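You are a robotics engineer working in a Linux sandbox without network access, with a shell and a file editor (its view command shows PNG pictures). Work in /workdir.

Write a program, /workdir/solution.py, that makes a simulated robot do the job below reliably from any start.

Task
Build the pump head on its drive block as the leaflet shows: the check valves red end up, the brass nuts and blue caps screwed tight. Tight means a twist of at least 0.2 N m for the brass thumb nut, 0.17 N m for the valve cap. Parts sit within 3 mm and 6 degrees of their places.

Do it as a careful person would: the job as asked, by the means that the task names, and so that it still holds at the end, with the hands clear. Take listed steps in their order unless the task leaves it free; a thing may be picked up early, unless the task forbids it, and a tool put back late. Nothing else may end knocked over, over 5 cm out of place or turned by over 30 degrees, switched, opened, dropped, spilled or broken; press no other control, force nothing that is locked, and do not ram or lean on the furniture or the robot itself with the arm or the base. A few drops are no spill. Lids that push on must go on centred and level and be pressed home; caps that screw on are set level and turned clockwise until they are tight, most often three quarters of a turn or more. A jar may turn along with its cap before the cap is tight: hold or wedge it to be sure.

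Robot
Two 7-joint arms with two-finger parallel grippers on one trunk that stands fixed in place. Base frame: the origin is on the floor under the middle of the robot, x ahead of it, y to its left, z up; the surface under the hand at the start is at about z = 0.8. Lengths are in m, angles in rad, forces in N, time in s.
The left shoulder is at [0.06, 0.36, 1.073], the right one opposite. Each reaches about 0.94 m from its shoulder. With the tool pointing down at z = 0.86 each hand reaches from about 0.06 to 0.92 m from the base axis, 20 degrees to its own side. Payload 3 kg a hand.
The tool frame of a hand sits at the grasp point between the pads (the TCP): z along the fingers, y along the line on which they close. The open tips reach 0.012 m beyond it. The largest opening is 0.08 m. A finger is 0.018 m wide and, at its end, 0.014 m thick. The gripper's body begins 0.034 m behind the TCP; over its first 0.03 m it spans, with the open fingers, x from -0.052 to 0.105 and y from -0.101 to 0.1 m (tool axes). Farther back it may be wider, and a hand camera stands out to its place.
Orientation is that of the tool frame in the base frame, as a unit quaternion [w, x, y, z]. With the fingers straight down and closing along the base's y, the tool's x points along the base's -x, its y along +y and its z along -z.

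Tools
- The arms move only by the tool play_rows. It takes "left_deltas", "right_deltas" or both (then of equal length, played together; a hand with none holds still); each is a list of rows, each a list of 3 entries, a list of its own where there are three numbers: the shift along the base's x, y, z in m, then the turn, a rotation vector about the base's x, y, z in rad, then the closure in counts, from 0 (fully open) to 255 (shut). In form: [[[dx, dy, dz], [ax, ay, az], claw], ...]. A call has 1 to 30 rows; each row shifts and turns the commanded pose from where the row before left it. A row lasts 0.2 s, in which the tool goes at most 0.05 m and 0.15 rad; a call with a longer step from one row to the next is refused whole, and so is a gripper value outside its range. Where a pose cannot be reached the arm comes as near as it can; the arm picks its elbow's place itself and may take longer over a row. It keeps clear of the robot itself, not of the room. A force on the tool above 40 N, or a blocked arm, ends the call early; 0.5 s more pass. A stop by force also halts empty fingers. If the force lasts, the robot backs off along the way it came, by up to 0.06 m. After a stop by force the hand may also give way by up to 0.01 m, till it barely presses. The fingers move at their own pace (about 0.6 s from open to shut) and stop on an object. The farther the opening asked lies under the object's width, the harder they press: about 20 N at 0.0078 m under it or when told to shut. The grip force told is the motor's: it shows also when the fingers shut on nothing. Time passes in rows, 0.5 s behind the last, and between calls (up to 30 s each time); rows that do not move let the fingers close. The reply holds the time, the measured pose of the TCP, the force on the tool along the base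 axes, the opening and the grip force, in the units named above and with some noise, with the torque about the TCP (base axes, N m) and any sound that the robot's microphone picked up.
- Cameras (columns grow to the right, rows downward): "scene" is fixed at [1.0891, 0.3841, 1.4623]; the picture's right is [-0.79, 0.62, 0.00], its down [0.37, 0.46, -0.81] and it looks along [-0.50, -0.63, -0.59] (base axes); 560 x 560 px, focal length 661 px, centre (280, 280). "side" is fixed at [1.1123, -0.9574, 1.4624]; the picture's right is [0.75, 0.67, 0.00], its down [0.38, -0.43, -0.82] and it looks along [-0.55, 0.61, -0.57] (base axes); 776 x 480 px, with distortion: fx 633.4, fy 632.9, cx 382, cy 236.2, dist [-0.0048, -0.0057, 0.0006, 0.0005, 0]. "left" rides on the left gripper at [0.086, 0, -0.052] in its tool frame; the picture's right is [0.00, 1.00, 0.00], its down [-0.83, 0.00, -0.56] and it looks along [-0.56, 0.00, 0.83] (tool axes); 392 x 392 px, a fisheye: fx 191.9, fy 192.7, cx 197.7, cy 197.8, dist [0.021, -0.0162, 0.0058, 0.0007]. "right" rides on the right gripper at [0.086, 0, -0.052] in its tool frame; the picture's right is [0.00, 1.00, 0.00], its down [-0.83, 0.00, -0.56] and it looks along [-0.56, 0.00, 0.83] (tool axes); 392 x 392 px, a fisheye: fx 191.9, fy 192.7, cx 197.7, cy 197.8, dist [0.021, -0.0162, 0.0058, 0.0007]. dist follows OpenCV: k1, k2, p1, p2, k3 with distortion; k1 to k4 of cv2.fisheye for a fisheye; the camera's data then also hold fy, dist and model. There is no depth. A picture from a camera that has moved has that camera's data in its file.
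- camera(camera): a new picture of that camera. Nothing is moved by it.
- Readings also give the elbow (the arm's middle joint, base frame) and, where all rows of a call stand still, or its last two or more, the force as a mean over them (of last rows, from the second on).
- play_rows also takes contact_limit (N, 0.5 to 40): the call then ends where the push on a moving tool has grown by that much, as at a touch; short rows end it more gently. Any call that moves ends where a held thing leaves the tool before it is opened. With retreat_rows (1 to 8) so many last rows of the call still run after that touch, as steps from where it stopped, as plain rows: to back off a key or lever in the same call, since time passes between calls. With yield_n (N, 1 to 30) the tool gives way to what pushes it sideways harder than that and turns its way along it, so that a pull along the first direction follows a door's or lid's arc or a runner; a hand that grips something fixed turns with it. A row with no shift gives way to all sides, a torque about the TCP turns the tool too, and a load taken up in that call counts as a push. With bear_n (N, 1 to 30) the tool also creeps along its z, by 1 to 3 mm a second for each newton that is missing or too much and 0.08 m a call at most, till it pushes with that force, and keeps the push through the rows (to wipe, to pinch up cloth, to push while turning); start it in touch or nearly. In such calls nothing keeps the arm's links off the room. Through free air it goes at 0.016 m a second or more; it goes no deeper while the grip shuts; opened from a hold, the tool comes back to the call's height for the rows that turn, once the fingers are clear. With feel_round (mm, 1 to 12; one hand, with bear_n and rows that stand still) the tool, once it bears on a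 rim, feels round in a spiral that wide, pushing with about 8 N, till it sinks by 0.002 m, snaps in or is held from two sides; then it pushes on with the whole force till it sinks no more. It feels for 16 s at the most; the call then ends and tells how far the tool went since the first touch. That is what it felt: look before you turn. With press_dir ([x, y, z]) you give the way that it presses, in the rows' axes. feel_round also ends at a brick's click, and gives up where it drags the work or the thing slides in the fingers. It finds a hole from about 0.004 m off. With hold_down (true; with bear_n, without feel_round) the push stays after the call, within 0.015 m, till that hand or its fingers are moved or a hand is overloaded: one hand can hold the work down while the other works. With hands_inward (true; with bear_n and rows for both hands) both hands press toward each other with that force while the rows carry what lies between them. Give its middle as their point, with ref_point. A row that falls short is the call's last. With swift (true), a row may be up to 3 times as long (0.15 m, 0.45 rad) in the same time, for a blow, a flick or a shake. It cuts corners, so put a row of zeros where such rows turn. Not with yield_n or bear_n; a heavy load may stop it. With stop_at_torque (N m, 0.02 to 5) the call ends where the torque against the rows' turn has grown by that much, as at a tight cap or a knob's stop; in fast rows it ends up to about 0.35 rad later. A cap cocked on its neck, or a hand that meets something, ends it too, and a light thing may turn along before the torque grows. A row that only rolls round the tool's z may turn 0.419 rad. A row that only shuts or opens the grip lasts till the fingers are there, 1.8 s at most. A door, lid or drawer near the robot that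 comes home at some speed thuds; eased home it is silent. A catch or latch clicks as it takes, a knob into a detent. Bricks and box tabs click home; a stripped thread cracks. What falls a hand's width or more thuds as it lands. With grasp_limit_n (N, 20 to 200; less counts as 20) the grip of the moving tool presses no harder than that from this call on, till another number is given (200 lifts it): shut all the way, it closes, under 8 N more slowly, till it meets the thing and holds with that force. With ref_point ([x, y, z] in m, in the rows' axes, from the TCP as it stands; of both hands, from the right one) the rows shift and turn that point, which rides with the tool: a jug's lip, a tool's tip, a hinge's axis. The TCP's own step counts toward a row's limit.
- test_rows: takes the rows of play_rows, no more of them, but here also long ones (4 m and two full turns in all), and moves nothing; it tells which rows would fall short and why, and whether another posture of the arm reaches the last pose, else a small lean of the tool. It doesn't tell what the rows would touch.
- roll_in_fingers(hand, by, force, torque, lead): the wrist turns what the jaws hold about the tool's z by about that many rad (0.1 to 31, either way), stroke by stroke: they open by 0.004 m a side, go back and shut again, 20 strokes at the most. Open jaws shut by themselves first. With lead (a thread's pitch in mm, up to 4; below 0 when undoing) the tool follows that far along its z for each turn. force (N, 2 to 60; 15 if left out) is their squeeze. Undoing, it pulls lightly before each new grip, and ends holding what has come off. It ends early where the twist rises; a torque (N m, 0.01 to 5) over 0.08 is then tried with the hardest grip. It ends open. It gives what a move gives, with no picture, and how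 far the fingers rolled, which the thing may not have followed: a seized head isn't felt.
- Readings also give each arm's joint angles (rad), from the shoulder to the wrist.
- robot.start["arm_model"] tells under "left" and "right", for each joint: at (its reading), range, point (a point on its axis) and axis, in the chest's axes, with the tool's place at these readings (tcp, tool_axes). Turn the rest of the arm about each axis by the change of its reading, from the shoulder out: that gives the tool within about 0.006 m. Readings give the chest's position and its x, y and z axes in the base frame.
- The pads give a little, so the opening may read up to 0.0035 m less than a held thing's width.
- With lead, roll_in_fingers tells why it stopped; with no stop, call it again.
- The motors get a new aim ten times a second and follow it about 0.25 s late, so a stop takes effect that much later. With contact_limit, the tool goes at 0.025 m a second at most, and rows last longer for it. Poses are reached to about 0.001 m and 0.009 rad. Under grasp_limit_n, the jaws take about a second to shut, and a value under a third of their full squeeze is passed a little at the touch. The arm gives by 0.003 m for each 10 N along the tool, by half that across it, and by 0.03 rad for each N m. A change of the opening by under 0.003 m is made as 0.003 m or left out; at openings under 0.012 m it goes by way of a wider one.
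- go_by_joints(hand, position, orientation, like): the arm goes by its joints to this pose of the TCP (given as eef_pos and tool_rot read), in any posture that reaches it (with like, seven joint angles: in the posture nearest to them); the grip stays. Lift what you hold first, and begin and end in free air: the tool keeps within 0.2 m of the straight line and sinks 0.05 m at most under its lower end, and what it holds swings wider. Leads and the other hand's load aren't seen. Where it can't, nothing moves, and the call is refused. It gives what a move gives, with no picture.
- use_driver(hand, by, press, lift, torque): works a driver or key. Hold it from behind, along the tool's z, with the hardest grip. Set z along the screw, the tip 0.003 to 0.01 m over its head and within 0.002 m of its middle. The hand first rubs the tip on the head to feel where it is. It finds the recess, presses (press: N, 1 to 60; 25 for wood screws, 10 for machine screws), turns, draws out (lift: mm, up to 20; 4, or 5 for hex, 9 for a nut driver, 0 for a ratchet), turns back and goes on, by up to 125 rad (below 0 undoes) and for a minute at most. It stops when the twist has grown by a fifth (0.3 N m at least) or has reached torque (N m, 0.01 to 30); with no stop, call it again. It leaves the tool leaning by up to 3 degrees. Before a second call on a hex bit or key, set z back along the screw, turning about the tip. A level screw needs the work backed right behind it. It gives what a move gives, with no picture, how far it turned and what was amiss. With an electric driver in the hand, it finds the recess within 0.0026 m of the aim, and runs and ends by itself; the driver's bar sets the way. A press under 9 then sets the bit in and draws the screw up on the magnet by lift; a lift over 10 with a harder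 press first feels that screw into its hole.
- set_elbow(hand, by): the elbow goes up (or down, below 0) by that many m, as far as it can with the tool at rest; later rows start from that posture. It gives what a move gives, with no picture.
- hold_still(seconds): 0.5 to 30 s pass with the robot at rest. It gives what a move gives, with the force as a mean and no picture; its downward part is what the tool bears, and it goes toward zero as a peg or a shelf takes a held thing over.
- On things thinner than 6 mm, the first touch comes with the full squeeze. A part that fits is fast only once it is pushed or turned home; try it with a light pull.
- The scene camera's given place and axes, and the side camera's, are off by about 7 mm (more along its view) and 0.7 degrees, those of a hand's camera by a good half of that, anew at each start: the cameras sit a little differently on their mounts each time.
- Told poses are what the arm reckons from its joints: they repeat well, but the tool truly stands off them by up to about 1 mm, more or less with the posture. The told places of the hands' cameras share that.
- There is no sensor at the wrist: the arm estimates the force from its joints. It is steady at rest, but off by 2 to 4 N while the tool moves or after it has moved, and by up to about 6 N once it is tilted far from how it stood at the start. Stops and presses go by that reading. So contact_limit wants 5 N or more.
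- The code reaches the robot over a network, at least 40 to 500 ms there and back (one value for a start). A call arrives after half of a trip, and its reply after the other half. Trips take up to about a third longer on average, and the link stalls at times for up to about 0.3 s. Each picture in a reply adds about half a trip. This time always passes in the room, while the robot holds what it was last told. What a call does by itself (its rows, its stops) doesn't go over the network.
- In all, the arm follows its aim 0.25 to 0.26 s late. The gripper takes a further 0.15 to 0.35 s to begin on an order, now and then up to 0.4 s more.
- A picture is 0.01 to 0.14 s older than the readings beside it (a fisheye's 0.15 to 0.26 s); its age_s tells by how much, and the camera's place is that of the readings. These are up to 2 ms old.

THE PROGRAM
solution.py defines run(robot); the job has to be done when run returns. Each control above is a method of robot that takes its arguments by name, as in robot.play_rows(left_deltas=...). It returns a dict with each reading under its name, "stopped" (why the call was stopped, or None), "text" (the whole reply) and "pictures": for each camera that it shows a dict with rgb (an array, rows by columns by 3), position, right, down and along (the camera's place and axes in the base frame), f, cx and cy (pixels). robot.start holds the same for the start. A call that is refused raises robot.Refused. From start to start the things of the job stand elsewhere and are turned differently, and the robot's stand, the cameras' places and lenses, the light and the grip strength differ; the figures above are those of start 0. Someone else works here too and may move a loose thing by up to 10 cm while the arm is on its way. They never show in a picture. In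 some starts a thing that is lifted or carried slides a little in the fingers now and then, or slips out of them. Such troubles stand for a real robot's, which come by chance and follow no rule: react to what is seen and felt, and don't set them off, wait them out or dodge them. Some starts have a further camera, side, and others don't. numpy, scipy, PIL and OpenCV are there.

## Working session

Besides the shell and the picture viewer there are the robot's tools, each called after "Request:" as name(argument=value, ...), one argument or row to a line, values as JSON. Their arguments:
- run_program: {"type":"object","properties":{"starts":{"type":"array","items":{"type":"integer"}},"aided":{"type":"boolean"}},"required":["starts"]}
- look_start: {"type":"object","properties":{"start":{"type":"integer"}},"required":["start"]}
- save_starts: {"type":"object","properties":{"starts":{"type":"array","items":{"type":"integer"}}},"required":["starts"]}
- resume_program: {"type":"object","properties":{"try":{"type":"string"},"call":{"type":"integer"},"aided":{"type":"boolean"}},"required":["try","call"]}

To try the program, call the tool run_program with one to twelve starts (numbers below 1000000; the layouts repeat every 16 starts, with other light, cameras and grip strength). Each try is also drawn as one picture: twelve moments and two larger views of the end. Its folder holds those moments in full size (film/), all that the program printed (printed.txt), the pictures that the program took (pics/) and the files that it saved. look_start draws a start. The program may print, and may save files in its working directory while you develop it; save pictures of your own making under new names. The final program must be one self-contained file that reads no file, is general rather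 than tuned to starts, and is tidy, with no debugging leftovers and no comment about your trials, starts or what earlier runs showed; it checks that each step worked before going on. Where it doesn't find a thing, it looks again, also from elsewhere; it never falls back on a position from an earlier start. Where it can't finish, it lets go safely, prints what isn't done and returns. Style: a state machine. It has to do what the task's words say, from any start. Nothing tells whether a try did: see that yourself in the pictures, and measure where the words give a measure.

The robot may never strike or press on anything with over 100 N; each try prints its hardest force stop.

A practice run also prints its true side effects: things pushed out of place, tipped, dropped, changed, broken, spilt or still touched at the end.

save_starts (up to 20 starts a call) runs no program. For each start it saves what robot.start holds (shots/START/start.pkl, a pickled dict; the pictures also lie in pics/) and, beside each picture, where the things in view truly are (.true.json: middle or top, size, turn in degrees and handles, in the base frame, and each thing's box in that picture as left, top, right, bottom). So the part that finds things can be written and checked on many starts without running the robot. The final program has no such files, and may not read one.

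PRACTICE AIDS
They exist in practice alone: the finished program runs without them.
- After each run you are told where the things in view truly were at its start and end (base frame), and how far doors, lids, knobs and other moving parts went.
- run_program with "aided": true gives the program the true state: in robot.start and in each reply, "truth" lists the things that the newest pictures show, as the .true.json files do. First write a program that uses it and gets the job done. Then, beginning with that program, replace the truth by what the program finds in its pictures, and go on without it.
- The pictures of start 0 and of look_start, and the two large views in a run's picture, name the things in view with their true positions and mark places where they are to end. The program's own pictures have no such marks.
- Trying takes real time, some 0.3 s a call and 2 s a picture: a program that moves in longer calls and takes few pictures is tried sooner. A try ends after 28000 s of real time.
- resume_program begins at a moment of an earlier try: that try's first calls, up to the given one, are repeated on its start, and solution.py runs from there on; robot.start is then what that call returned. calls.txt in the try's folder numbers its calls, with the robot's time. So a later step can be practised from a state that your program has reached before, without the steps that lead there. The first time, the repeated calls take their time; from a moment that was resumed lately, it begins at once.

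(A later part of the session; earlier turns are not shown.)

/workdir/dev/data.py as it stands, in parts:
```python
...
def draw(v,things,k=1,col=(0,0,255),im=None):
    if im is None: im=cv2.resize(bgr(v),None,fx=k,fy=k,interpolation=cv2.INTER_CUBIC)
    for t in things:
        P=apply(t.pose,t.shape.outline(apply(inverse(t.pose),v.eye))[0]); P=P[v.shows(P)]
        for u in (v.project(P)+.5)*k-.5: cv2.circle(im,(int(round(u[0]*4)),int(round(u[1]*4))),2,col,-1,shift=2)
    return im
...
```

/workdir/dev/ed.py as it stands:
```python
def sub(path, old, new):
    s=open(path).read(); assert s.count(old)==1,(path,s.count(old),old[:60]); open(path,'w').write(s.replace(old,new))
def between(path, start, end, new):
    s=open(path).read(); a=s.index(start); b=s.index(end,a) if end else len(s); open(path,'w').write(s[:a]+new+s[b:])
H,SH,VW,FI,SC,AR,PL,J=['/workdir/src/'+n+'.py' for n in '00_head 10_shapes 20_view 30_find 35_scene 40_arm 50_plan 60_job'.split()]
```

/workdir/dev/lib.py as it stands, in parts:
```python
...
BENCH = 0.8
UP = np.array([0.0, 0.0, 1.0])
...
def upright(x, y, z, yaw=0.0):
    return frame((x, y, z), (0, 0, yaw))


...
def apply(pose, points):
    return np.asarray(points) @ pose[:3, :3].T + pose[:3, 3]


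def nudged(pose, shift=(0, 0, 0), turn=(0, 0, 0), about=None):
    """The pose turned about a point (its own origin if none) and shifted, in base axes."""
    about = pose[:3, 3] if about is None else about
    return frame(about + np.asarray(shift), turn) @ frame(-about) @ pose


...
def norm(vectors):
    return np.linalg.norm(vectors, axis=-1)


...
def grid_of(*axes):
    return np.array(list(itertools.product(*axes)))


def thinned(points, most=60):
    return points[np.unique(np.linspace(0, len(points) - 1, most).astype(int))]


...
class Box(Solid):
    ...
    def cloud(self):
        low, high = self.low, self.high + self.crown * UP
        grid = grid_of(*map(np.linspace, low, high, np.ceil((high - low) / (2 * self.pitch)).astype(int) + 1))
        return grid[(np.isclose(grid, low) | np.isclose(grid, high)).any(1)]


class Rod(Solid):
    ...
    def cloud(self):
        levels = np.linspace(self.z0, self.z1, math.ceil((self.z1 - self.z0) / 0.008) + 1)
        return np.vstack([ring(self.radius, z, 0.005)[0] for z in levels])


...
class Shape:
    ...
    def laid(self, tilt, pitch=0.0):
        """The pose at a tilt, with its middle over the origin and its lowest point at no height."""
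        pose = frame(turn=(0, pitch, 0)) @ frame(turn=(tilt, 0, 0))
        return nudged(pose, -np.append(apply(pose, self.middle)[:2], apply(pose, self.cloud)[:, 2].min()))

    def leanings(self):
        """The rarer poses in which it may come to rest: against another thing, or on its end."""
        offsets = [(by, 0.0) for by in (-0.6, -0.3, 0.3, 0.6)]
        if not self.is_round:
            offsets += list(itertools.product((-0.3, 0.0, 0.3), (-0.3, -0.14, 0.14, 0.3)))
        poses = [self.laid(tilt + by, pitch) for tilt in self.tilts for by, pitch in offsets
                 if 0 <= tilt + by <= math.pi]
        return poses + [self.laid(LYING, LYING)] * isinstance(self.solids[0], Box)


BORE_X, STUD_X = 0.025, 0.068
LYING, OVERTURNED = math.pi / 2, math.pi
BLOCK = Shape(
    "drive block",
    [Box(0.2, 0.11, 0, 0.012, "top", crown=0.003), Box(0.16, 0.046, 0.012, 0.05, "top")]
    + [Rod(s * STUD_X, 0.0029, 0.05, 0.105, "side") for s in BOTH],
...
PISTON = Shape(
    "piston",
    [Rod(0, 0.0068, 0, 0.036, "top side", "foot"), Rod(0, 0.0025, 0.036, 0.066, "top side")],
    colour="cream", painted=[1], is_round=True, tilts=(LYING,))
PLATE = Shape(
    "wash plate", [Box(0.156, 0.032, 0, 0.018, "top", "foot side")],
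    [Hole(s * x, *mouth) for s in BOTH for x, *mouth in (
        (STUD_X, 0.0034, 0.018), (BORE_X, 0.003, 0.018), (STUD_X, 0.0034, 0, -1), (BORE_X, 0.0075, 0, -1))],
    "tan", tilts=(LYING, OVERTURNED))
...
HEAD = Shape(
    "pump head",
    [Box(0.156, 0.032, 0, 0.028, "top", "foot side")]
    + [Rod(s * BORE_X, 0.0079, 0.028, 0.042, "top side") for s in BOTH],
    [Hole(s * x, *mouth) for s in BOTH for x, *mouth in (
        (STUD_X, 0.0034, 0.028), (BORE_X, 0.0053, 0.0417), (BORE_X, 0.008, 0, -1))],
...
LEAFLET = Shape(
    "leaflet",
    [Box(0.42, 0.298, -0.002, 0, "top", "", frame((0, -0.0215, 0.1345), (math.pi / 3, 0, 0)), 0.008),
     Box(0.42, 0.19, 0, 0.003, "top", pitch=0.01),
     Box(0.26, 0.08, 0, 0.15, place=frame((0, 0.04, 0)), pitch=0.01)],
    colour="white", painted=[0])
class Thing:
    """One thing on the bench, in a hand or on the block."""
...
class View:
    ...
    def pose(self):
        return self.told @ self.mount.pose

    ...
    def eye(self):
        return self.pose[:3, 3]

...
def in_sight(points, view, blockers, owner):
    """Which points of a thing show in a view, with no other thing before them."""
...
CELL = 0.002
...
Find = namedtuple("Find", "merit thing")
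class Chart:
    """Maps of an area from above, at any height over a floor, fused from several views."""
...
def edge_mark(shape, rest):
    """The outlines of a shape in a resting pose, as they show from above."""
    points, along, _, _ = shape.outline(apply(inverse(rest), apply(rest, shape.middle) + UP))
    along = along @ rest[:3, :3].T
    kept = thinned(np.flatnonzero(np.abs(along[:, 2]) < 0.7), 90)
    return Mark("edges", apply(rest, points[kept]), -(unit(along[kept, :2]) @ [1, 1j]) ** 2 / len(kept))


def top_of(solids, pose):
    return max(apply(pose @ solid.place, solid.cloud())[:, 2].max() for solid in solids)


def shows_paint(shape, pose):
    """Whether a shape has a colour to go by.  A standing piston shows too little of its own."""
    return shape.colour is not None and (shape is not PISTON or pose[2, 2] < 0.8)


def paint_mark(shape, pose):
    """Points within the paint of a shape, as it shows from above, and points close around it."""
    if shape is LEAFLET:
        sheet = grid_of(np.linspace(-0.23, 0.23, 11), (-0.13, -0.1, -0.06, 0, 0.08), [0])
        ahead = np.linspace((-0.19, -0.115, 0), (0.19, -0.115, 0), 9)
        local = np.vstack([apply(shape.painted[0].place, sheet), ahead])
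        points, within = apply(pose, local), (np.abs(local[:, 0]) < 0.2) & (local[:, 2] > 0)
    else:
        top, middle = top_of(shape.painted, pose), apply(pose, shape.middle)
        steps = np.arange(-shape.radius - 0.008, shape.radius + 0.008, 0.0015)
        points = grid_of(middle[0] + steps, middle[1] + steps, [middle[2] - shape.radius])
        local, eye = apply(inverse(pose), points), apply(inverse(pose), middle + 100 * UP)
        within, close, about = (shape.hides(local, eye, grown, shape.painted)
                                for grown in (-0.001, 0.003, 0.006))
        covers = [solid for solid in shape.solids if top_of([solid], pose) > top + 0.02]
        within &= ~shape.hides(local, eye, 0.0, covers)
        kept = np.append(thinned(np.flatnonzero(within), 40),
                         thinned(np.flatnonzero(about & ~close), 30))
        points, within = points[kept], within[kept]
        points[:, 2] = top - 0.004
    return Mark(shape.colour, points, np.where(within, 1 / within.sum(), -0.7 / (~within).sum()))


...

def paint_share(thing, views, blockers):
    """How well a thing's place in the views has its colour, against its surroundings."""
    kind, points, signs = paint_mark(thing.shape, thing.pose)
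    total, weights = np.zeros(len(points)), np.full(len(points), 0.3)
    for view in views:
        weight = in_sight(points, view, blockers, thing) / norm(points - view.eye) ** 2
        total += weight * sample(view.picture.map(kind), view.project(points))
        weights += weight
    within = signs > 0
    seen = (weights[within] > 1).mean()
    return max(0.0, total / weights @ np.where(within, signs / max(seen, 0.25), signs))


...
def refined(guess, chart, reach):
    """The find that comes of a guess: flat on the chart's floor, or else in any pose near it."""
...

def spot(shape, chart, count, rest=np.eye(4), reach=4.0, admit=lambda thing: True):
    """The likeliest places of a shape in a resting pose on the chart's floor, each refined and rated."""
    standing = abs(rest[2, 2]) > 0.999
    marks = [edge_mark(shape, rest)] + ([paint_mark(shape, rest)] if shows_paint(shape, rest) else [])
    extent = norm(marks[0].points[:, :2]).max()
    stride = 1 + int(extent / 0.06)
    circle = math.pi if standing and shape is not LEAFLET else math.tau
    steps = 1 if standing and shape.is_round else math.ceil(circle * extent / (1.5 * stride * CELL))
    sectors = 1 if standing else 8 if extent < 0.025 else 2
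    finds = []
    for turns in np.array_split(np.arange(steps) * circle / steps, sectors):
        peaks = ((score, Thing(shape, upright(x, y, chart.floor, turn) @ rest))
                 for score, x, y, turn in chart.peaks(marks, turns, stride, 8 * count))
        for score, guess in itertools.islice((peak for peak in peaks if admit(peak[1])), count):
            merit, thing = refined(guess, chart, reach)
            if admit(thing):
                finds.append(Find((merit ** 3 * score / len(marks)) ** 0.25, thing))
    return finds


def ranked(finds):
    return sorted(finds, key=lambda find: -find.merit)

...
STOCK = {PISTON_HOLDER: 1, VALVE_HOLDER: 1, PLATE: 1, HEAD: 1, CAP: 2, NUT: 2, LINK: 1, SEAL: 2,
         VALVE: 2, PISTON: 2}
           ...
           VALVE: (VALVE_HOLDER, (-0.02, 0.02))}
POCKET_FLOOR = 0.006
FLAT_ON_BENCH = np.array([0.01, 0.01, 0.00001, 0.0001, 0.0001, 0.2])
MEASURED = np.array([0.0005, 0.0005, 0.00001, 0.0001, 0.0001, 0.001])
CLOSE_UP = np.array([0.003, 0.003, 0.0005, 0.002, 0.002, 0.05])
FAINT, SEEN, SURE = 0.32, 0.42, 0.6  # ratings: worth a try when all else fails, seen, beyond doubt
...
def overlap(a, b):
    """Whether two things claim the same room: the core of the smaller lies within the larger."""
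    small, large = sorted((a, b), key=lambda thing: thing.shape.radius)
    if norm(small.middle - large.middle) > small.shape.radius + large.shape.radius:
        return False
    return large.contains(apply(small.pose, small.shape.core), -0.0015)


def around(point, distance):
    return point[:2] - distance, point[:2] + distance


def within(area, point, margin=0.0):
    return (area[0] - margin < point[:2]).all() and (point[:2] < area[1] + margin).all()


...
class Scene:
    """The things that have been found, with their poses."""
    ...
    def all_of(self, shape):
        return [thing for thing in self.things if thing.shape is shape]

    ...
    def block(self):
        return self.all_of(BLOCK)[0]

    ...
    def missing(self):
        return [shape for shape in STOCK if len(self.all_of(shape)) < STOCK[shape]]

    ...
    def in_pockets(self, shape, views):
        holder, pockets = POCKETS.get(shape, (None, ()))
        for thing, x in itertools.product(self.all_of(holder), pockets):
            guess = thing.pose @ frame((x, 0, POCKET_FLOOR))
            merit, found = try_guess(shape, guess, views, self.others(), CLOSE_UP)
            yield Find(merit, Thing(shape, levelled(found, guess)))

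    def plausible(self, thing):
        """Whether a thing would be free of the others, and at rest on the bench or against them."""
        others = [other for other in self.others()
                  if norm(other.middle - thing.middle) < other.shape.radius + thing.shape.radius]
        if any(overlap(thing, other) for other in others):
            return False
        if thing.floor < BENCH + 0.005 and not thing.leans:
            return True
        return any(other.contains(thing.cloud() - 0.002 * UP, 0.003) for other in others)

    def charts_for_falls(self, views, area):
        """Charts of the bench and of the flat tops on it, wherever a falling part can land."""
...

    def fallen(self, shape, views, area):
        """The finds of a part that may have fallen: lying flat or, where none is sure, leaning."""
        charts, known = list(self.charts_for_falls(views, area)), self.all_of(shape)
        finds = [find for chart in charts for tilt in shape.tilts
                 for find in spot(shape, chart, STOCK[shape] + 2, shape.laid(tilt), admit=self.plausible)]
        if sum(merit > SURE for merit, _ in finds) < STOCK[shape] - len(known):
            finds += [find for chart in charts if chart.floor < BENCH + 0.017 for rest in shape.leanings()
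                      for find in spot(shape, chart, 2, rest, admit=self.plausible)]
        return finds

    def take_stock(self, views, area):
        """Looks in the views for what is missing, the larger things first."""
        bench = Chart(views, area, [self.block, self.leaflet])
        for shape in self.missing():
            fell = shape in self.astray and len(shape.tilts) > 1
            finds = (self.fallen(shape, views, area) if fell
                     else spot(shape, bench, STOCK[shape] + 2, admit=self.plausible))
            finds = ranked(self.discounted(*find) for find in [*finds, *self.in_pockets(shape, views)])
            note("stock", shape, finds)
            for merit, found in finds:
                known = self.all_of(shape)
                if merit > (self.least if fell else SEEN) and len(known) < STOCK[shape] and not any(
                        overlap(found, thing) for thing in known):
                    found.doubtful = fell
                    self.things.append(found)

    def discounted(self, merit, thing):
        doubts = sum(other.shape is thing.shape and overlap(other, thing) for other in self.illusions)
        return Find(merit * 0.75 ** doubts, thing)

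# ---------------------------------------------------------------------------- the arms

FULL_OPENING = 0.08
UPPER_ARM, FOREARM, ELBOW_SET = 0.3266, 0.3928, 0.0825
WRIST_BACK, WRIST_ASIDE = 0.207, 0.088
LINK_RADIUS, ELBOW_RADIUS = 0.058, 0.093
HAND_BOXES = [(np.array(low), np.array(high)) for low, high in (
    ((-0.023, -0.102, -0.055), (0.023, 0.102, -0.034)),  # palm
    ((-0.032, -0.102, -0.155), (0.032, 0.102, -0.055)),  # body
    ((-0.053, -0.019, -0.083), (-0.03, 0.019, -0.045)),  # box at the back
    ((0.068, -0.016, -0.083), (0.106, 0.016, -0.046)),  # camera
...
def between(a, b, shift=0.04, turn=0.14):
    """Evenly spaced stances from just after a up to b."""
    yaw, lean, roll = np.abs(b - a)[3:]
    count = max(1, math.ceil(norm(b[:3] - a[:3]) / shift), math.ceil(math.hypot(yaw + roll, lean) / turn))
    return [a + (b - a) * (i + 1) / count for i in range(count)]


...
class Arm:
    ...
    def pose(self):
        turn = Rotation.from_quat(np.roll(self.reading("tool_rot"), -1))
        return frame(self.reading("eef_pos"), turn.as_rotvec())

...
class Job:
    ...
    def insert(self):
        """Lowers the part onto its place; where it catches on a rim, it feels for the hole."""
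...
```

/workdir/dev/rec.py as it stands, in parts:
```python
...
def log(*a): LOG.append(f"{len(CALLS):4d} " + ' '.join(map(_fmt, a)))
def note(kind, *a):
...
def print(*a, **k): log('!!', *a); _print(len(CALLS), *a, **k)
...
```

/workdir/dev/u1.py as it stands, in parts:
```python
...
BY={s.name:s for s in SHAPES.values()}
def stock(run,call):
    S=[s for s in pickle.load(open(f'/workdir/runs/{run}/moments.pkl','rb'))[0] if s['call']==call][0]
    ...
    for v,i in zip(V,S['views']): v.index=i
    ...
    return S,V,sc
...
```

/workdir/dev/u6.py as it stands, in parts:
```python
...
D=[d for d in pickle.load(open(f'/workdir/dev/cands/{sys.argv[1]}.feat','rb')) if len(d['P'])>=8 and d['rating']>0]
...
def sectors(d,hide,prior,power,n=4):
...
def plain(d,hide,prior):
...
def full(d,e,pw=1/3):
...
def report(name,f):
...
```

```bash
cd /workdir/dev; export OMP_NUM_THREADS=1; cat > u8.py <<'E'
from u6 import *
D[:]=[d for d in D if d['score']<1.0]
def share(d,k):
    n=(d['P'][:,8]==0).sum(); return n/(n+k)
def byview(d,power,nmin=4):
    P=d['P']; P=P[P[:,8]==0]; s=np.array([(P[P[:,0]==k,1].sum()+10*.12)/((P[:,0]==k).sum()+10) for k in range(4)])
    return np.exp(np.log(s).mean()) if power==0 else (s**power).mean()**(1/power)
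def g(d,e,a,b,c,cap=1):
    if d['paint'] is None: return e**(a+b)*d['score']**c
    return e**a*min(d['paint'],cap)**b*d['score']**c
for name,E in (('p80',lambda d:plain(d,1,80)),('view0',lambda d:byview(d,0)),('view1',lambda d:byview(d,1)),('s10w0',lambda d:sectors(d,1,10,0)),('s10w1',lambda d:sectors(d,1,10,1)),('s20w.5',lambda d:sectors(d,1,20,.5))):
    for d in D: d['E']=E(d)
    for a,b,c,cap in ((.5,.25,.25,1),(.5,.25,.25,.55),(.67,.33,0,.55),(.8,.2,0,1)):
        if sys.argv[1]=='head' and cap<1 and c: continue
        report(f'{name} {a} {b} {c} {cap}',lambda d:g(d,d['E'],a,b,c,cap))
E
timeout 300 python u8.py piston | cut -c1-210; timeout 200 python u8.py head | cut -c1-210
```

```text
p80 0.5 0.25 0.25 1 s T[0.32 0.38 0.38 0.39 0.42] med 0.54 F[0.47 0.46 0.43 0.43 0.42] auc 0.9483 | e T[0.32 0.36 0.38 0.38 0.39] med 0.51 F[0.41 0.4  0.4  0.39 0.39] auc 0.9788
p80 0.5 0.25 0.25 0.55 s T[0.32 0.38 0.38 0.39 0.42] med 0.50 F[0.42 0.42 0.4  0.4  0.39] auc 0.9709 | e T[0.32 0.36 0.38 0.38 0.39] med 0.48 F[0.39 0.39 0.38 0.37 0.37] auc 0.9869
p80 0.67 0.33 0 0.55 s T[0.3  0.37 0.39 0.39 0.39] med 0.45 F[0.42 0.41 0.41 0.41 0.4 ] auc 0.9659 | e T[0.28 0.33 0.35 0.35 0.39] med 0.45 F[0.43 0.42 0.4  0.37 0.36] auc 0.9776
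p80 0.8 0.2 0 1  s T[0.28 0.35 0.37 0.38 0.38] med 0.47 F[0.4  0.4  0.4  0.4  0.39] auc 0.9641 | e T[0.29 0.33 0.34 0.35 0.37] med 0.45 F[0.42 0.41 0.39 0.35 0.34] auc 0.9867
view0 0.5 0.25 0.25 1 s T[0.31 0.39 0.39 0.4  0.43] med 0.56 F[0.49 0.44 0.44 0.44 0.43] auc 0.9553 | e T[0.33 0.37 0.39 0.39 0.4 ] med 0.53 F[0.42 0.42 0.41 0.4  0.4 ] auc 0.9867
view0 0.5 0.25 0.25 0.55 s T[0.31 0.39 0.39 0.4  0.43] med 0.52 F[0.44 0.42 0.41 0.41 0.41] auc 0.9715 | e T[0.33 0.37 0.39 0.39 0.4 ] med 0.50 F[0.4  0.4  0.38 0.38 0.37] auc 0.9923
view0 0.67 0.33 0 0.55 s T[0.28 0.38 0.39 0.41 0.41] med 0.48 F[0.43 0.43 0.43 0.42 0.42] auc 0.9624 | e T[0.29 0.35 0.36 0.37 0.4 ] med 0.47 F[0.45 0.38 0.38 0.37 0.34] auc 0.9883
view0 0.8 0.2 0 1 s T[0.26 0.37 0.38 0.39 0.4 ] med 0.50 F[0.43 0.43 0.43 0.42 0.42] auc 0.9641 | e T[0.31 0.35 0.36 0.37 0.38] med 0.47 F[0.45 0.37 0.36 0.35 0.33] auc 0.9932
view1 0.5 0.25 0.25 1 s T[0.32 0.39 0.4  0.4  0.43] med 0.56 F[0.49 0.45 0.44 0.44 0.44] auc 0.9506 | e T[0.33 0.38 0.39 0.4  0.4 ] med 0.53 F[0.42 0.42 0.41 0.4  0.4 ] auc 0.9851
view1 0.5 0.25 0.25 0.55 s T[0.32 0.39 0.39 0.4  0.43] med 0.52 F[0.44 0.42 0.42 0.42 0.41] auc 0.9697 | e T[0.33 0.38 0.39 0.4  0.4 ] med 0.50 F[0.41 0.4  0.39 0.38 0.38] auc 0.9916
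view1 0.67 0.33 0 0.55 s T[0.3  0.39 0.41 0.41 0.41] med 0.48 F[0.44 0.43 0.43 0.42 0.42] auc 0.9627 | e T[0.29 0.35 0.36 0.37 0.41] med 0.47 F[0.46 0.39 0.38 0.38 0.36] auc 0.9846
view1 0.8 0.2 0 1 s T[0.28 0.37 0.39 0.4  0.4 ] med 0.50 F[0.44 0.43 0.43 0.42 0.42] auc 0.9630 | e T[0.31 0.35 0.36 0.37 0.39] med 0.48 F[0.45 0.38 0.36 0.36 0.35] auc 0.9916
s10w0 0.5 0.25 0.25 1 s T[0.3  0.38 0.38 0.38 0.42] med 0.54 F[0.46 0.42 0.41 0.4  0.4 ] auc 0.9703 | e T[0.32 0.36 0.38 0.38 0.38] med 0.51 F[0.4  0.39 0.38 0.37 0.37] auc 0.9896
s10w0 0.5 0.25 0.25 0.55 s T[0.3  0.38 0.38 0.38 0.42] med 0.50 F[0.43 0.4  0.38 0.38 0.37] auc 0.9783 | e T[0.32 0.36 0.38 0.38 0.38] med 0.49 F[0.4  0.37 0.37 0.36 0.36] auc 0.9935
s10w0 0.67 0.33 0 0.55 s T[0.28 0.37 0.39 0.39 0.39] med 0.46 F[0.41 0.39 0.39 0.37 0.37] auc 0.9747 | e T[0.29 0.33 0.35 0.35 0.37] med 0.45 F[0.46 0.37 0.36 0.35 0.35] auc 0.9822
s10w0 0.8 0.2 0 1 s T[0.25 0.34 0.37 0.37 0.37] med 0.47 F[0.41 0.38 0.37 0.37 0.37] auc 0.9724 | e T[0.3  0.33 0.35 0.35 0.35] med 0.46 F[0.46 0.37 0.34 0.34 0.33] auc 0.9892
s10w1 0.5 0.25 0.25 1 s T[0.33 0.39 0.39 0.39 0.43] med 0.56 F[0.47 0.45 0.42 0.42 0.42] auc 0.9606 | e T[0.32 0.36 0.38 0.39 0.39] med 0.52 F[0.41 0.4  0.4  0.39 0.39] auc 0.9835
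s10w1 0.5 0.25 0.25 0.55 s T[0.33 0.38 0.39 0.39 0.43] med 0.51 F[0.43 0.41 0.41 0.39 0.39] auc 0.9768 | e T[0.32 0.36 0.38 0.39 0.39] med 0.50 F[0.41 0.39 0.38 0.38 0.37] auc 0.9883
s10w1 0.67 0.33 0 0.55 s T[0.31 0.38 0.4  0.4  0.4 ] med 0.47 F[0.42 0.4  0.4  0.4  0.39] auc 0.9738 | e T[0.29 0.33 0.36 0.36 0.39] med 0.46 F[0.47 0.38 0.37 0.37 0.37] auc 0.9756
s10w1 0.8 0.2 0 1 s T[0.29 0.35 0.38 0.38 0.39] med 0.48 F[0.42 0.4  0.4  0.39 0.38] auc 0.9697 | e T[0.3  0.33 0.35 0.36 0.37] med 0.46 F[0.47 0.38 0.36 0.35 0.35] auc 0.9849
s20w.5 0.5 0.25 0.25 1 s T[0.31 0.37 0.37 0.37 0.41] med 0.53 F[0.44 0.42 0.41 0.4  0.39] auc 0.9686 | e T[0.31 0.35 0.37 0.37 0.37] med 0.49 F[0.38 0.38 0.37 0.37 0.36] auc 0.9855
s20w.5 0.5 0.25 0.25 0.55 s T[0.31 0.37 0.37 0.37 0.41] med 0.49 F[0.4  0.38 0.37 0.37 0.37] auc 0.9803 | e T[0.31 0.35 0.37 0.37 0.37] med 0.47 F[0.37 0.36 0.35 0.35 0.35] auc 0.9912
s20w.5 0.67 0.33 0 0.55 s T[0.28 0.36 0.37 0.37 0.37] med 0.44 F[0.38 0.37 0.35 0.35 0.35] auc 0.9797 | e T[0.28 0.31 0.34 0.34 0.36] med 0.43 F[0.42 0.33 0.33 0.33 0.33] auc 0.9851
s20w.5 0.8 0.2 0 1 s T[0.26 0.33 0.36 0.36 0.36] med 0.45 F[0.38 0.35 0.34 0.33 0.33] auc 0.9780 | e T[0.29 0.31 0.33 0.34 0.34] med 0.43 F[0.41 0.32 0.31 0.31 0.31] auc 0.9932
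p80 0.5 0.25 0.25 1 s T[0.42 0.44 0.45 0.45 0.46] med 0.62 F[0.4  0.39 0.39 0.39 0.39] auc 1.0000 | e T[0.42 0.43 0.44 0.45 0.45] med 0.64 F[0.38 0.38 0.38 0.38 0.37] auc 1.0000
p80 0.67 0.33 0 0.55 s T[0.35 0.42 0.45 0.45 0.46] med 0.64 F[0.46 0.46 0.44 0.43 0.43] auc 0.9882 | e T[0.41 0.43 0.43 0.45 0.46] med 0.68 F[0.41 0.41 0.4  0.4  0.4 ] auc 0.9997
p80 0.8 0.2 0 1  s T[0.35 0.42 0.45 0.45 0.46] med 0.64 F[0.46 0.46 0.44 0.43 0.43] auc 0.9882 | e T[0.41 0.43 0.43 0.45 0.46] med 0.68 F[0.41 0.41 0.4  0.4  0.4 ] auc 0.9997
view0 0.5 0.25 0.25 1 s T[0.43 0.45 0.46 0.46 0.47] med 0.63 F[0.42 0.41 0.41 0.41 0.41] auc 1.0000 | e T[0.43 0.45 0.46 0.47 0.47] med 0.66 F[0.39 0.39 0.38 0.38 0.38] auc 1.0000
view0 0.67 0.33 0 0.55 s T[0.35 0.44 0.46 0.46 0.47] med 0.67 F[0.49 0.49 0.47 0.45 0.45] auc 0.9864 | e T[0.43 0.45 0.45 0.47 0.48] med 0.71 F[0.43 0.42 0.41 0.41 0.41] auc 1.0000
view0 0.8 0.2 0 1 s T[0.35 0.44 0.46 0.46 0.47] med 0.67 F[0.49 0.49 0.47 0.45 0.45] auc 0.9864 | e T[0.43 0.45 0.45 0.47 0.48] med 0.71 F[0.43 0.42 0.41 0.41 0.41] auc 1.0000
view1 0.5 0.25 0.25 1 s T[0.43 0.45 0.46 0.46 0.47] med 0.63 F[0.42 0.42 0.42 0.41 0.41] auc 1.0000 | e T[0.43 0.45 0.47 0.47 0.47] med 0.66 F[0.39 0.39 0.39 0.38 0.38] auc 1.0000
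view1 0.67 0.33 0 0.55 s T[0.35 0.44 0.47 0.47 0.48] med 0.67 F[0.5  0.49 0.47 0.46 0.46] auc 0.9855 | e T[0.44 0.46 0.46 0.48 0.49] med 0.71 F[0.43 0.42 0.41 0.41 0.41] auc 1.0000
view1 0.8 0.2 0 1 s T[0.35 0.44 0.47 0.47 0.48] med 0.67 F[0.5  0.49 0.47 0.46 0.46] auc 0.9855 | e T[0.44 0.46 0.46 0.48 0.49] med 0.71 F[0.43 0.42 0.41 0.41 0.41] auc 1.0000
s10w0 0.5 0.25 0.25 1 s T[0.32 0.32 0.37 0.39 0.4 ] med 0.63 F[0.41 0.4  0.4  0.39 0.39] auc 0.9797 | e T[0.31 0.38 0.38 0.38 0.39] med 0.65 F[0.37 0.37 0.37 0.36 0.36] auc 0.9901
s10w0 0.67 0.33 0 0.55 s T[0.28 0.29 0.32 0.36 0.39] med 0.65 F[0.47 0.46 0.45 0.44 0.43] auc 0.9415 | e T[0.27 0.37 0.37 0.38 0.38] med 0.69 F[0.4  0.4  0.4  0.39 0.39] auc 0.9728
s10w0 0.8 0.2 0 1 s T[0.28 0.29 0.32 0.36 0.39] med 0.65 F[0.47 0.46 0.45 0.44 0.43] auc 0.9415 | e T[0.27 0.37 0.37 0.38 0.38] med 0.69 F[0.4  0.4  0.4  0.39 0.39] auc 0.9728
s10w1 0.5 0.25 0.25 1 s T[0.38 0.38 0.39 0.4  0.43] med 0.63 F[0.41 0.4  0.4  0.4  0.4 ] auc 0.9930 | e T[0.37 0.39 0.41 0.42 0.42] med 0.65 F[0.38 0.38 0.37 0.37 0.36] auc 0.9991
s10w1 0.67 0.33 0 0.55 s T[0.32 0.34 0.36 0.42 0.42] med 0.65 F[0.47 0.47 0.45 0.44 0.43] auc 0.9667 | e T[0.34 0.4  0.4  0.4  0.41] med 0.69 F[0.41 0.4  0.4  0.4  0.4 ] auc 0.9877
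s10w1 0.8 0.2 0 1 s T[0.32 0.34 0.36 0.42 0.42] med 0.65 F[0.47 0.47 0.45 0.44 0.43] auc 0.9667 | e T[0.34 0.4  0.4  0.4  0.41] med 0.69 F[0.41 0.4  0.4  0.4  0.4 ] auc 0.9877
s20w.5 0.5 0.25 0.25 1 s T[0.34 0.35 0.37 0.39 0.4 ] med 0.61 F[0.39 0.38 0.38 0.38 0.38] auc 0.9906 | e T[0.34 0.37 0.38 0.39 0.4 ] med 0.63 F[0.36 0.36 0.36 0.35 0.35] auc 0.9948
s20w.5 0.67 0.33 0 0.55 s T[0.31 0.31 0.32 0.39 0.39] med 0.62 F[0.45 0.44 0.43 0.42 0.41] auc 0.9561 | e T[0.3  0.37 0.38 0.38 0.39] med 0.67 F[0.39 0.39 0.38 0.38 0.38] auc 0.9833
s20w.5 0.8 0.2 0 1 s T[0.31 0.31 0.32 0.39 0.39] med 0.62 F[0.45 0.44 0.43 0.42 0.41] auc 0.9561 | e T[0.3  0.37 0.38 0.38 0.39] med 0.67 F[0.39 0.39 0.38 0.38 0.38] auc 0.9833
```

```bash
cd /workdir/dev; export OMP_NUM_THREADS=1; cat > u9.py <<'E'
from u6 import *
D[:]=[d for d in D if d['score']<1.0]
N=82 if sys.argv[1]=='piston' else 180
def seen(d,hide):
    P=d['P']; P=P[P[:,8]==0] if hide else P
    return np.mean([min(1,(P[:,0]==k).sum()/N) for k in range(4)])
report('now',lambda d:d['merit'])
for hide in(0,1):
    for e in(.2,.3,.45):
        report(f'seen h{hide} {e}',lambda d:d['merit']*seen(d,hide)**e)
for e in(.2,.3,.45): report(f'hid sup {e}',lambda d:full(d,plain(d,1,0))*seen(d,1)**e)
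for e in(.2,.3,.45): report(f'hid sup0 {e}',lambda d:full(d,plain(d,1,0))*seen(d,0)**e)
E
timeout 300 python u9.py piston | cut -c1-210; timeout 200 python u9.py head | cut -c1-210
```

```text
now              s T[0.35 0.41 0.41 0.42 0.45] med 0.59 F[0.58 0.56 0.54 0.53 0.53] auc 0.8971 | e T[0.34 0.37 0.4  0.41 0.42] med 0.55 F[0.55 0.52 0.52 0.52 0.51] auc 0.9444
seen h0 0.2      s T[0.33 0.41 0.41 0.41 0.45] med 0.58 F[0.48 0.46 0.45 0.45 0.44] auc 0.9641 | e T[0.34 0.37 0.4  0.41 0.41] med 0.54 F[0.43 0.42 0.41 0.41 0.41] auc 0.9837
seen h0 0.3      s T[0.31 0.4  0.41 0.41 0.45] med 0.58 F[0.46 0.45 0.44 0.44 0.43] auc 0.9680 | e T[0.34 0.37 0.4  0.4  0.41] med 0.54 F[0.43 0.42 0.41 0.41 0.41] auc 0.9864
seen h0 0.45     s T[0.3  0.4  0.41 0.41 0.45] med 0.57 F[0.45 0.44 0.43 0.43 0.42] auc 0.9703 | e T[0.33 0.37 0.4  0.4  0.41] med 0.54 F[0.43 0.42 0.41 0.41 0.41] auc 0.9871
seen h1 0.2      s T[0.33 0.41 0.41 0.41 0.45] med 0.58 F[0.48 0.46 0.45 0.45 0.44] auc 0.9647 | e T[0.34 0.36 0.4  0.4  0.41] med 0.54 F[0.43 0.42 0.41 0.41 0.41] auc 0.9835
seen h1 0.3      s T[0.31 0.4  0.41 0.41 0.45] med 0.58 F[0.46 0.45 0.44 0.44 0.43] auc 0.9697 | e T[0.34 0.35 0.39 0.4  0.4 ] med 0.54 F[0.43 0.42 0.41 0.41 0.41] auc 0.9851
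seen h1 0.45     s T[0.3  0.4  0.41 0.41 0.45] med 0.57 F[0.45 0.44 0.43 0.42 0.42] auc 0.9712 | e T[0.33 0.33 0.39 0.4  0.4 ] med 0.53 F[0.43 0.42 0.41 0.41 0.41] auc 0.9851
hid sup 0.2      s T[0.33 0.4  0.41 0.41 0.45] med 0.58 F[0.48 0.46 0.45 0.45 0.44] auc 0.9641 | e T[0.34 0.37 0.4  0.41 0.41] med 0.55 F[0.43 0.42 0.41 0.41 0.41] auc 0.9858
hid sup 0.3      s T[0.31 0.4  0.41 0.41 0.45] med 0.58 F[0.46 0.45 0.44 0.44 0.43] auc 0.9691 | e T[0.33 0.36 0.4  0.4  0.41] med 0.55 F[0.43 0.42 0.41 0.41 0.41] auc 0.9867
hid sup 0.45     s T[0.3  0.4  0.41 0.41 0.45] med 0.57 F[0.45 0.44 0.43 0.43 0.42] auc 0.9706 | e T[0.33 0.35 0.39 0.4  0.4 ] med 0.54 F[0.43 0.42 0.41 0.41 0.41] auc 0.9862
hid sup0 0.2     s T[0.33 0.41 0.41 0.41 0.45] med 0.58 F[0.48 0.46 0.46 0.45 0.44] auc 0.9627 | e T[0.34 0.39 0.4  0.41 0.42] med 0.55 F[0.43 0.42 0.42 0.41 0.41] auc 0.9869
hid sup0 0.3     s T[0.31 0.4  0.41 0.41 0.45] med 0.58 F[0.46 0.46 0.44 0.44 0.44] auc 0.9674 | e T[0.34 0.39 0.4  0.41 0.42] med 0.55 F[0.43 0.42 0.41 0.41 0.41] auc 0.9883
hid sup0 0.45    s T[0.3  0.4  0.41 0.41 0.45] med 0.57 F[0.45 0.44 0.44 0.43 0.43] auc 0.9689 | e T[0.33 0.39 0.4  0.41 0.41] med 0.55 F[0.43 0.42 0.41 0.41 0.41] auc 0.9892
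now              s T[0.44 0.46 0.47 0.47 0.49] med 0.64 F[0.49 0.42 0.41 0.41 0.41] auc 0.9985 | e T[0.44 0.45 0.46 0.47 0.47] med 0.67 F[0.49 0.46 0.44 0.43 0.41] auc 0.9966
seen h0 0.2      s T[0.43 0.46 0.47 0.47 0.49] med 0.64 F[0.41 0.41 0.41 0.4  0.4 ] auc 1.0000 | e T[0.43 0.45 0.46 0.47 0.47] med 0.67 F[0.4  0.4  0.39 0.39 0.38] auc 1.0000
seen h0 0.3      s T[0.42 0.46 0.47 0.47 0.48] med 0.64 F[0.41 0.41 0.4  0.4  0.4 ] auc 1.0000 | e T[0.43 0.44 0.45 0.46 0.46] med 0.67 F[0.4  0.4  0.39 0.39 0.38] auc 1.0000
seen h0 0.45     s T[0.42 0.46 0.47 0.47 0.48] med 0.64 F[0.41 0.41 0.4  0.39 0.39] auc 1.0000 | e T[0.43 0.44 0.45 0.45 0.46] med 0.67 F[0.4  0.4  0.39 0.39 0.38] auc 1.0000
seen h1 0.2      s T[0.43 0.46 0.47 0.47 0.49] med 0.64 F[0.41 0.41 0.4  0.4  0.4 ] auc 1.0000 | e T[0.43 0.45 0.46 0.47 0.47] med 0.67 F[0.4  0.4  0.39 0.39 0.38] auc 1.0000
seen h1 0.3      s T[0.42 0.46 0.47 0.47 0.48] med 0.64 F[0.41 0.41 0.39 0.39 0.39] auc 1.0000 | e T[0.43 0.44 0.45 0.46 0.46] med 0.67 F[0.4  0.4  0.39 0.39 0.38] auc 1.0000
seen h1 0.45     s T[0.42 0.46 0.47 0.47 0.48] med 0.64 F[0.41 0.4  0.39 0.39 0.39] auc 1.0000 | e T[0.43 0.44 0.45 0.45 0.46] med 0.67 F[0.4  0.4  0.39 0.39 0.38] auc 1.0000
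hid sup 0.2      s T[0.43 0.46 0.47 0.47 0.49] med 0.65 F[0.42 0.41 0.41 0.41 0.41] auc 1.0000 | e T[0.44 0.45 0.46 0.47 0.47] med 0.68 F[0.4  0.4  0.39 0.39 0.39] auc 1.0000
hid sup 0.3      s T[0.43 0.46 0.47 0.47 0.48] med 0.65 F[0.41 0.41 0.4  0.4  0.4 ] auc 1.0000 | e T[0.44 0.44 0.45 0.46 0.46] med 0.68 F[0.4  0.4  0.39 0.39 0.39] auc 1.0000
hid sup 0.45     s T[0.42 0.46 0.47 0.47 0.48] med 0.65 F[0.41 0.41 0.4  0.4  0.39] auc 1.0000 | e T[0.43 0.44 0.45 0.45 0.46] med 0.68 F[0.4  0.4  0.39 0.39 0.39] auc 1.0000
hid sup0 0.2     s T[0.43 0.46 0.47 0.47 0.49] med 0.65 F[0.42 0.41 0.41 0.41 0.41] auc 1.0000 | e T[0.44 0.45 0.46 0.47 0.47] med 0.68 F[0.41 0.4  0.4  0.39 0.39] auc 1.0000
hid sup0 0.3     s T[0.43 0.46 0.47 0.47 0.48] med 0.65 F[0.42 0.41 0.41 0.41 0.4 ] auc 1.0000 | e T[0.44 0.44 0.45 0.46 0.46] med 0.68 F[0.4  0.4  0.39 0.39 0.39] auc 1.0000
hid sup0 0.45    s T[0.42 0.46 0.47 0.47 0.48] med 0.65 F[0.41 0.41 0.41 0.4  0.4 ] auc 1.0000 | e T[0.43 0.44 0.45 0.45 0.46] med 0.68 F[0.4  0.4  0.39 0.39 0.39] auc 1.0000
```

```bash
cd /workdir; export OMP_NUM_THREADS=1; cp -r src old/v45; cat > /tmp/e1.py <<'E'
import sys; sys.path.insert(0,'/workdir/dev')
from ed import *
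sub(FI,'''        top, middle = top_of(shape.painted, pose), apply(pose, shape.middle)
''','''        top, middle = top_of(shape.painted, pose), apply(pose, shape.middle)
        slope = pose[2, 0] * pose[:2, 0] / max(1 - pose[2, 0] ** 2, 0.1) * (not shape.is_round)
''')
sub(FI,'''        points[:, 2] = top - 0.004
''','''        points[:, 2] = top - 0.004 + points[:, :2] @ slope - (points[within, :2] @ slope).max()
''')
sub(FI,'''def paint_share(thing''','''def exposure(thing, views, blockers):
    """From 0 to 1, how much of a thing shows in the four views that show the most of it."""
    points = thinned(thing.cloud(), 40)
    return sum(sorted(in_sight(points, view, blockers, thing).mean() for view in views)[-4:]) / 4


def paint_share(thing''')
between(FI,'def spot(shape','def ranked(','''def guesses(shape, chart, count, rest, admit):
    """The likeliest places of a shape in a resting pose on the chart's floor, by the chart alone."""
    standing = abs(rest[2, 2]) > 0.999
    marks = [edge_mark(shape, rest)] + ([paint_mark(shape, rest)] if shows_paint(shape, rest) else [])
    extent = norm(marks[0].points[:, :2]).max()
    stride = 1 + int(extent / 0.06)
    circle = math.pi if standing and shape is not LEAFLET else math.tau
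    steps = 1 if standing and shape.is_round else math.ceil(circle * extent / (1.5 * stride * CELL))
    sectors = 1 if standing else 8 if extent < 0.025 else 2
    for turns in np.array_split(np.arange(steps) * circle / steps, sectors):
        peaks = (Find(score / len(marks), Thing(shape, upright(x, y, chart.floor, turn) @ rest))
                 for score, x, y, turn in chart.peaks(marks, turns, stride, 8 * count))
        yield from itertools.islice((peak for peak in peaks if admit(peak.thing)), count)


def spot(shape, chart, count, rests=(np.eye(4),), reach=4.0, admit=lambda thing: True, most=None):
    """The best guesses at a shape in any of some resting poses, each refined and rated."""
    finds = []
    for score, guess in ranked(find for rest in rests for find in guesses(shape, chart, count, rest, admit))[:most]:
        merit, thing = refined(guess, chart, reach)
        if admit(thing):
            finds.append(Find((merit ** 3 * score) ** 0.25, thing))
    return finds


''')
sub(SH,'''        return poses + [self.laid(LYING, LYING)] * isinstance(self.solids[0], Box)
''','''        return poses + [self.laid(LYING, LYING)] * isinstance(self.solids[0], Box)

    def proppings(self):
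        """The poses in which a long part may lodge on the block, at any height and slope."""
        poses = (nudged(self.laid(tilt, pitch), lift * UP) for tilt, pitch, lift in grid_of(
            np.linspace(0, math.pi, 7), np.arange(-6, 7) * 0.16, np.arange(9) * 0.013))
        return [pose for pose in poses if 0.035 < apply(pose, self.middle)[2] < 0.125]
''')
between(SC,'    def fallen(self','','''    def fallen(self, shape, views, area):
        """The finds of a part that may have fallen: lying flat, else leaning, else lodged on the block."""
        charts, wanted = list(self.charts_for_falls(views, area)), STOCK[shape] - len(self.all_of(shape))

        def spotted(chart, count, rests, most=None):
            finds = spot(shape, chart, count, rests, admit=self.plausible, most=most)
            return [self.weighed(*find, views) for find in finds]

        finds = [find for chart in charts
                 for find in spotted(chart, STOCK[shape] + 2, [shape.laid(tilt) for tilt in shape.tilts])]
        if sum(merit > SURE for merit, _ in finds) < wanted:
            finds += [find for chart in charts if chart.floor < BENCH + 0.017
                      for find in spotted(chart, 2, shape.leanings())]
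        if shape in LONG and within(area, self.block.middle) and all(merit < SEEN for merit, _ in finds):
            finds += spotted(Chart(views, around(self.block.middle, 0.12), [self.leaflet]), 1, shape.proppings(), 80)
        return finds

    def weighed(self, merit, thing, views):
        """A find counts for less where little of it shows, and no more than a closer look has made of it."""
        looks = [seen for seen, other in self.illusions if other.shape is thing.shape and overlap(other, thing)]
        return Find(min([merit * exposure(thing, views, [self.leaflet]) ** 0.3, *looks]), thing)

    def take_stock(self, views, area):
        """Looks in the views for what is missing, the larger things first.  Returns all finds, even faint ones."""
        bench, all_finds = Chart(views, area, [self.block, self.leaflet]), []
        for shape in self.missing():
            fell = shape in self.astray and len(shape.tilts) > 1
            finds = (self.fallen(shape, views, area) if fell
                     else spot(shape, bench, STOCK[shape] + 2, admit=self.plausible))
            finds = ranked([*finds, *self.in_pockets(shape, views)])
            note("stock", shape, finds)
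            for merit, found in finds:
                known = self.all_of(shape)
                if merit > (self.least if fell else SEEN) and len(known) < STOCK[shape] and not any(
                        overlap(found, thing) for thing in known):
                    found.doubtful = fell
                    self.things.append(found)
            all_finds += finds
        return all_finds
''')
sub(SC,'''POCKET_FLOOR = 0.006
''','''POCKET_FLOOR = 0.006
LONG = (PLATE, HEAD)
''')
E
python /tmp/e1.py; cat src/[0-9]*.py > dev/lib.py; cat > dev/w1.py <<'E'
import sys,time; sys.path.insert(0,'/workdir/dev')
from u1 import *
S,V,sc=stock(sys.argv[1],int(sys.argv[2])); shape=BY[sys.argv[3]]
if len(sys.argv)>4: sc.plausible=lambda t:True
ch=Chart(V,around(sc.block.middle,.12),[sc.leaflet]); t0=time.time(); RS=shape.proppings(); print(len(RS))
G=ranked(f for r in RS for f in guesses(shape,ch,1,r,sc.plausible)); print(len(G),time.time()-t0)
F=[]
for i,(s,g) in enumerate(G[:80]):
    m,t=refined(g,ch,4); F.append((round((m**3*s)**.25,2),i,round(s,2),round(m,2),t.middle,round(t.pose[2,0],2),round(math.degrees(t.tilt)),Scene.plausible(sc,t),t))
print(time.time()-t0); F.sort(key=lambda f:-f[0])
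for f in F[:10]: print(*f[:-1])
ims=[cv2.resize(draw(v,[F[0][-1]],2),(490,490),interpolation=cv2.INTER_AREA) for v in V[:3]]; cv2.imwrite('/workdir/v/a.png',np.hstack(ims))
E
(timeout 550 python dev/w1.py 045_start157 198 "wash plate" > /tmp/a.log 2>&1 &) ; timeout 550 python dev/w1.py 045_start157 198 "wash plate" all; sleep 20; cat /tmp/a.log
```

```text
541
1070 85.16501259803772
89.33279156684875
0.59 0 0.46 0.64 [ 0.6318 -0.0839  0.8672] -0.74 48 False
0.57 9 0.4 0.64 [ 0.6319 -0.0839  0.8672] 0.74 48 False
0.57 15 0.39 0.64 [ 0.6318 -0.0839  0.8672] -0.74 48 False
0.56 26 0.38 0.64 [ 0.6318 -0.0839  0.8672] 0.74 48 False
0.56 30 0.38 0.64 [ 0.6318 -0.0839  0.8672] -0.74 48 False
0.55 2 0.42 0.6 [ 0.6316 -0.0837  0.8678] -0.74 48 False
0.55 32 0.37 0.63 [ 0.6318 -0.084   0.8676] 0.74 48 False
0.55 61 0.35 0.63 [ 0.6318 -0.0841  0.8676] -0.74 48 False
0.5 28 0.38 0.55 [ 0.6316 -0.0845  0.8658] 0.73 47 False
0.49 4 0.42 0.52 [ 0.6318 -0.0838  0.8673] 0.74 132 False
541
636 87.03053164482117
91.25569367408752
0.41 2 0.41 0.41 [ 0.6319 -0.0827  0.8692] -0.78 52 False
0.39 0 0.42 0.38 [ 0.633  -0.0801  0.8678] -0.78 52 False
0.36 1 0.42 0.34 [ 0.6341 -0.0785  0.869 ] 0.8 53 True
0.34 5 0.39 0.33 [ 0.6348 -0.0802  0.8686] -0.8 127 True
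0.33 11 0.37 0.32 [ 0.6343 -0.0786  0.8699] 0.81 126 True
0.32 3 0.39 0.29 [ 0.6333 -0.0869  0.8768] 0.74 118 False
0.32 12 0.37 0.3 [ 0.636  -0.0792  0.8717] 0.82 124 True
0.32 13 0.37 0.3 [ 0.6376 -0.0783  0.8699] 0.74 117 False
0.3 4 0.39 0.27 [ 0.6341 -0.0805  0.8786] -0.83 123 True
0.28 8 0.38 0.25 [ 0.6349 -0.0862  0.8871] -0.82 73 True
```

```bash
cd /workdir; export OMP_NUM_THREADS=1; cat > /tmp/e2.py <<'E'
import sys; sys.path.insert(0,'/workdir/dev')
from ed import *
sub(SC,'''        """Whether a thing would be free of the others, and at rest on the bench or against them."""
''','''        """Whether a thing would be free of the others, and at rest on the bench or against them.

        A fitted piston may reach into a bore of a long part.
        """
''')
sub(SC,'''        if any(overlap(thing, other) for other in others):
''','''        if any(overlap(thing, other) for other in others
               if not (thing.shape in LONG and other.shape is PISTON and other.fitted)):
''')
sub(SH,'''np.linspace(0, math.pi, 7), np.arange(-6, 7) * 0.16, np.arange(9) * 0.013))''','''np.linspace(0, math.pi, 7), np.arange(-5, 6) * 0.19, np.arange(7) * 0.017))''')
E
python /tmp/e2.py; cat src/[0-9]*.py > dev/lib.py; timeout 550 python dev/w1.py 045_start157 198 "wash plate"
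```

```text
355
628 59.80471396446228
64.02547597885132
0.58 0 0.43 0.64 [ 0.6319 -0.0839  0.8672] -0.74 48 True
0.58 1 0.42 0.64 [ 0.6318 -0.0839  0.8672] 0.74 48 True
0.58 6 0.41 0.64 [ 0.6318 -0.0839  0.8672] -0.74 48 True
0.57 5 0.41 0.64 [ 0.6319 -0.084   0.8667] 0.74 48 True
0.57 12 0.4 0.64 [ 0.6318 -0.0839  0.8672] 0.74 48 True
0.56 21 0.38 0.64 [ 0.6318 -0.0839  0.8672] -0.74 48 True
0.47 9 0.4 0.49 [ 0.6325 -0.0825  0.8652] 0.74 132 True
0.47 10 0.4 0.49 [ 0.6326 -0.0823  0.8652] -0.74 132 True
0.46 11 0.4 0.49 [ 0.631  -0.0835  0.8698] -0.75 49 True
0.44 27 0.38 0.46 [ 0.6302 -0.0869  0.8714] 0.74 132 True
```

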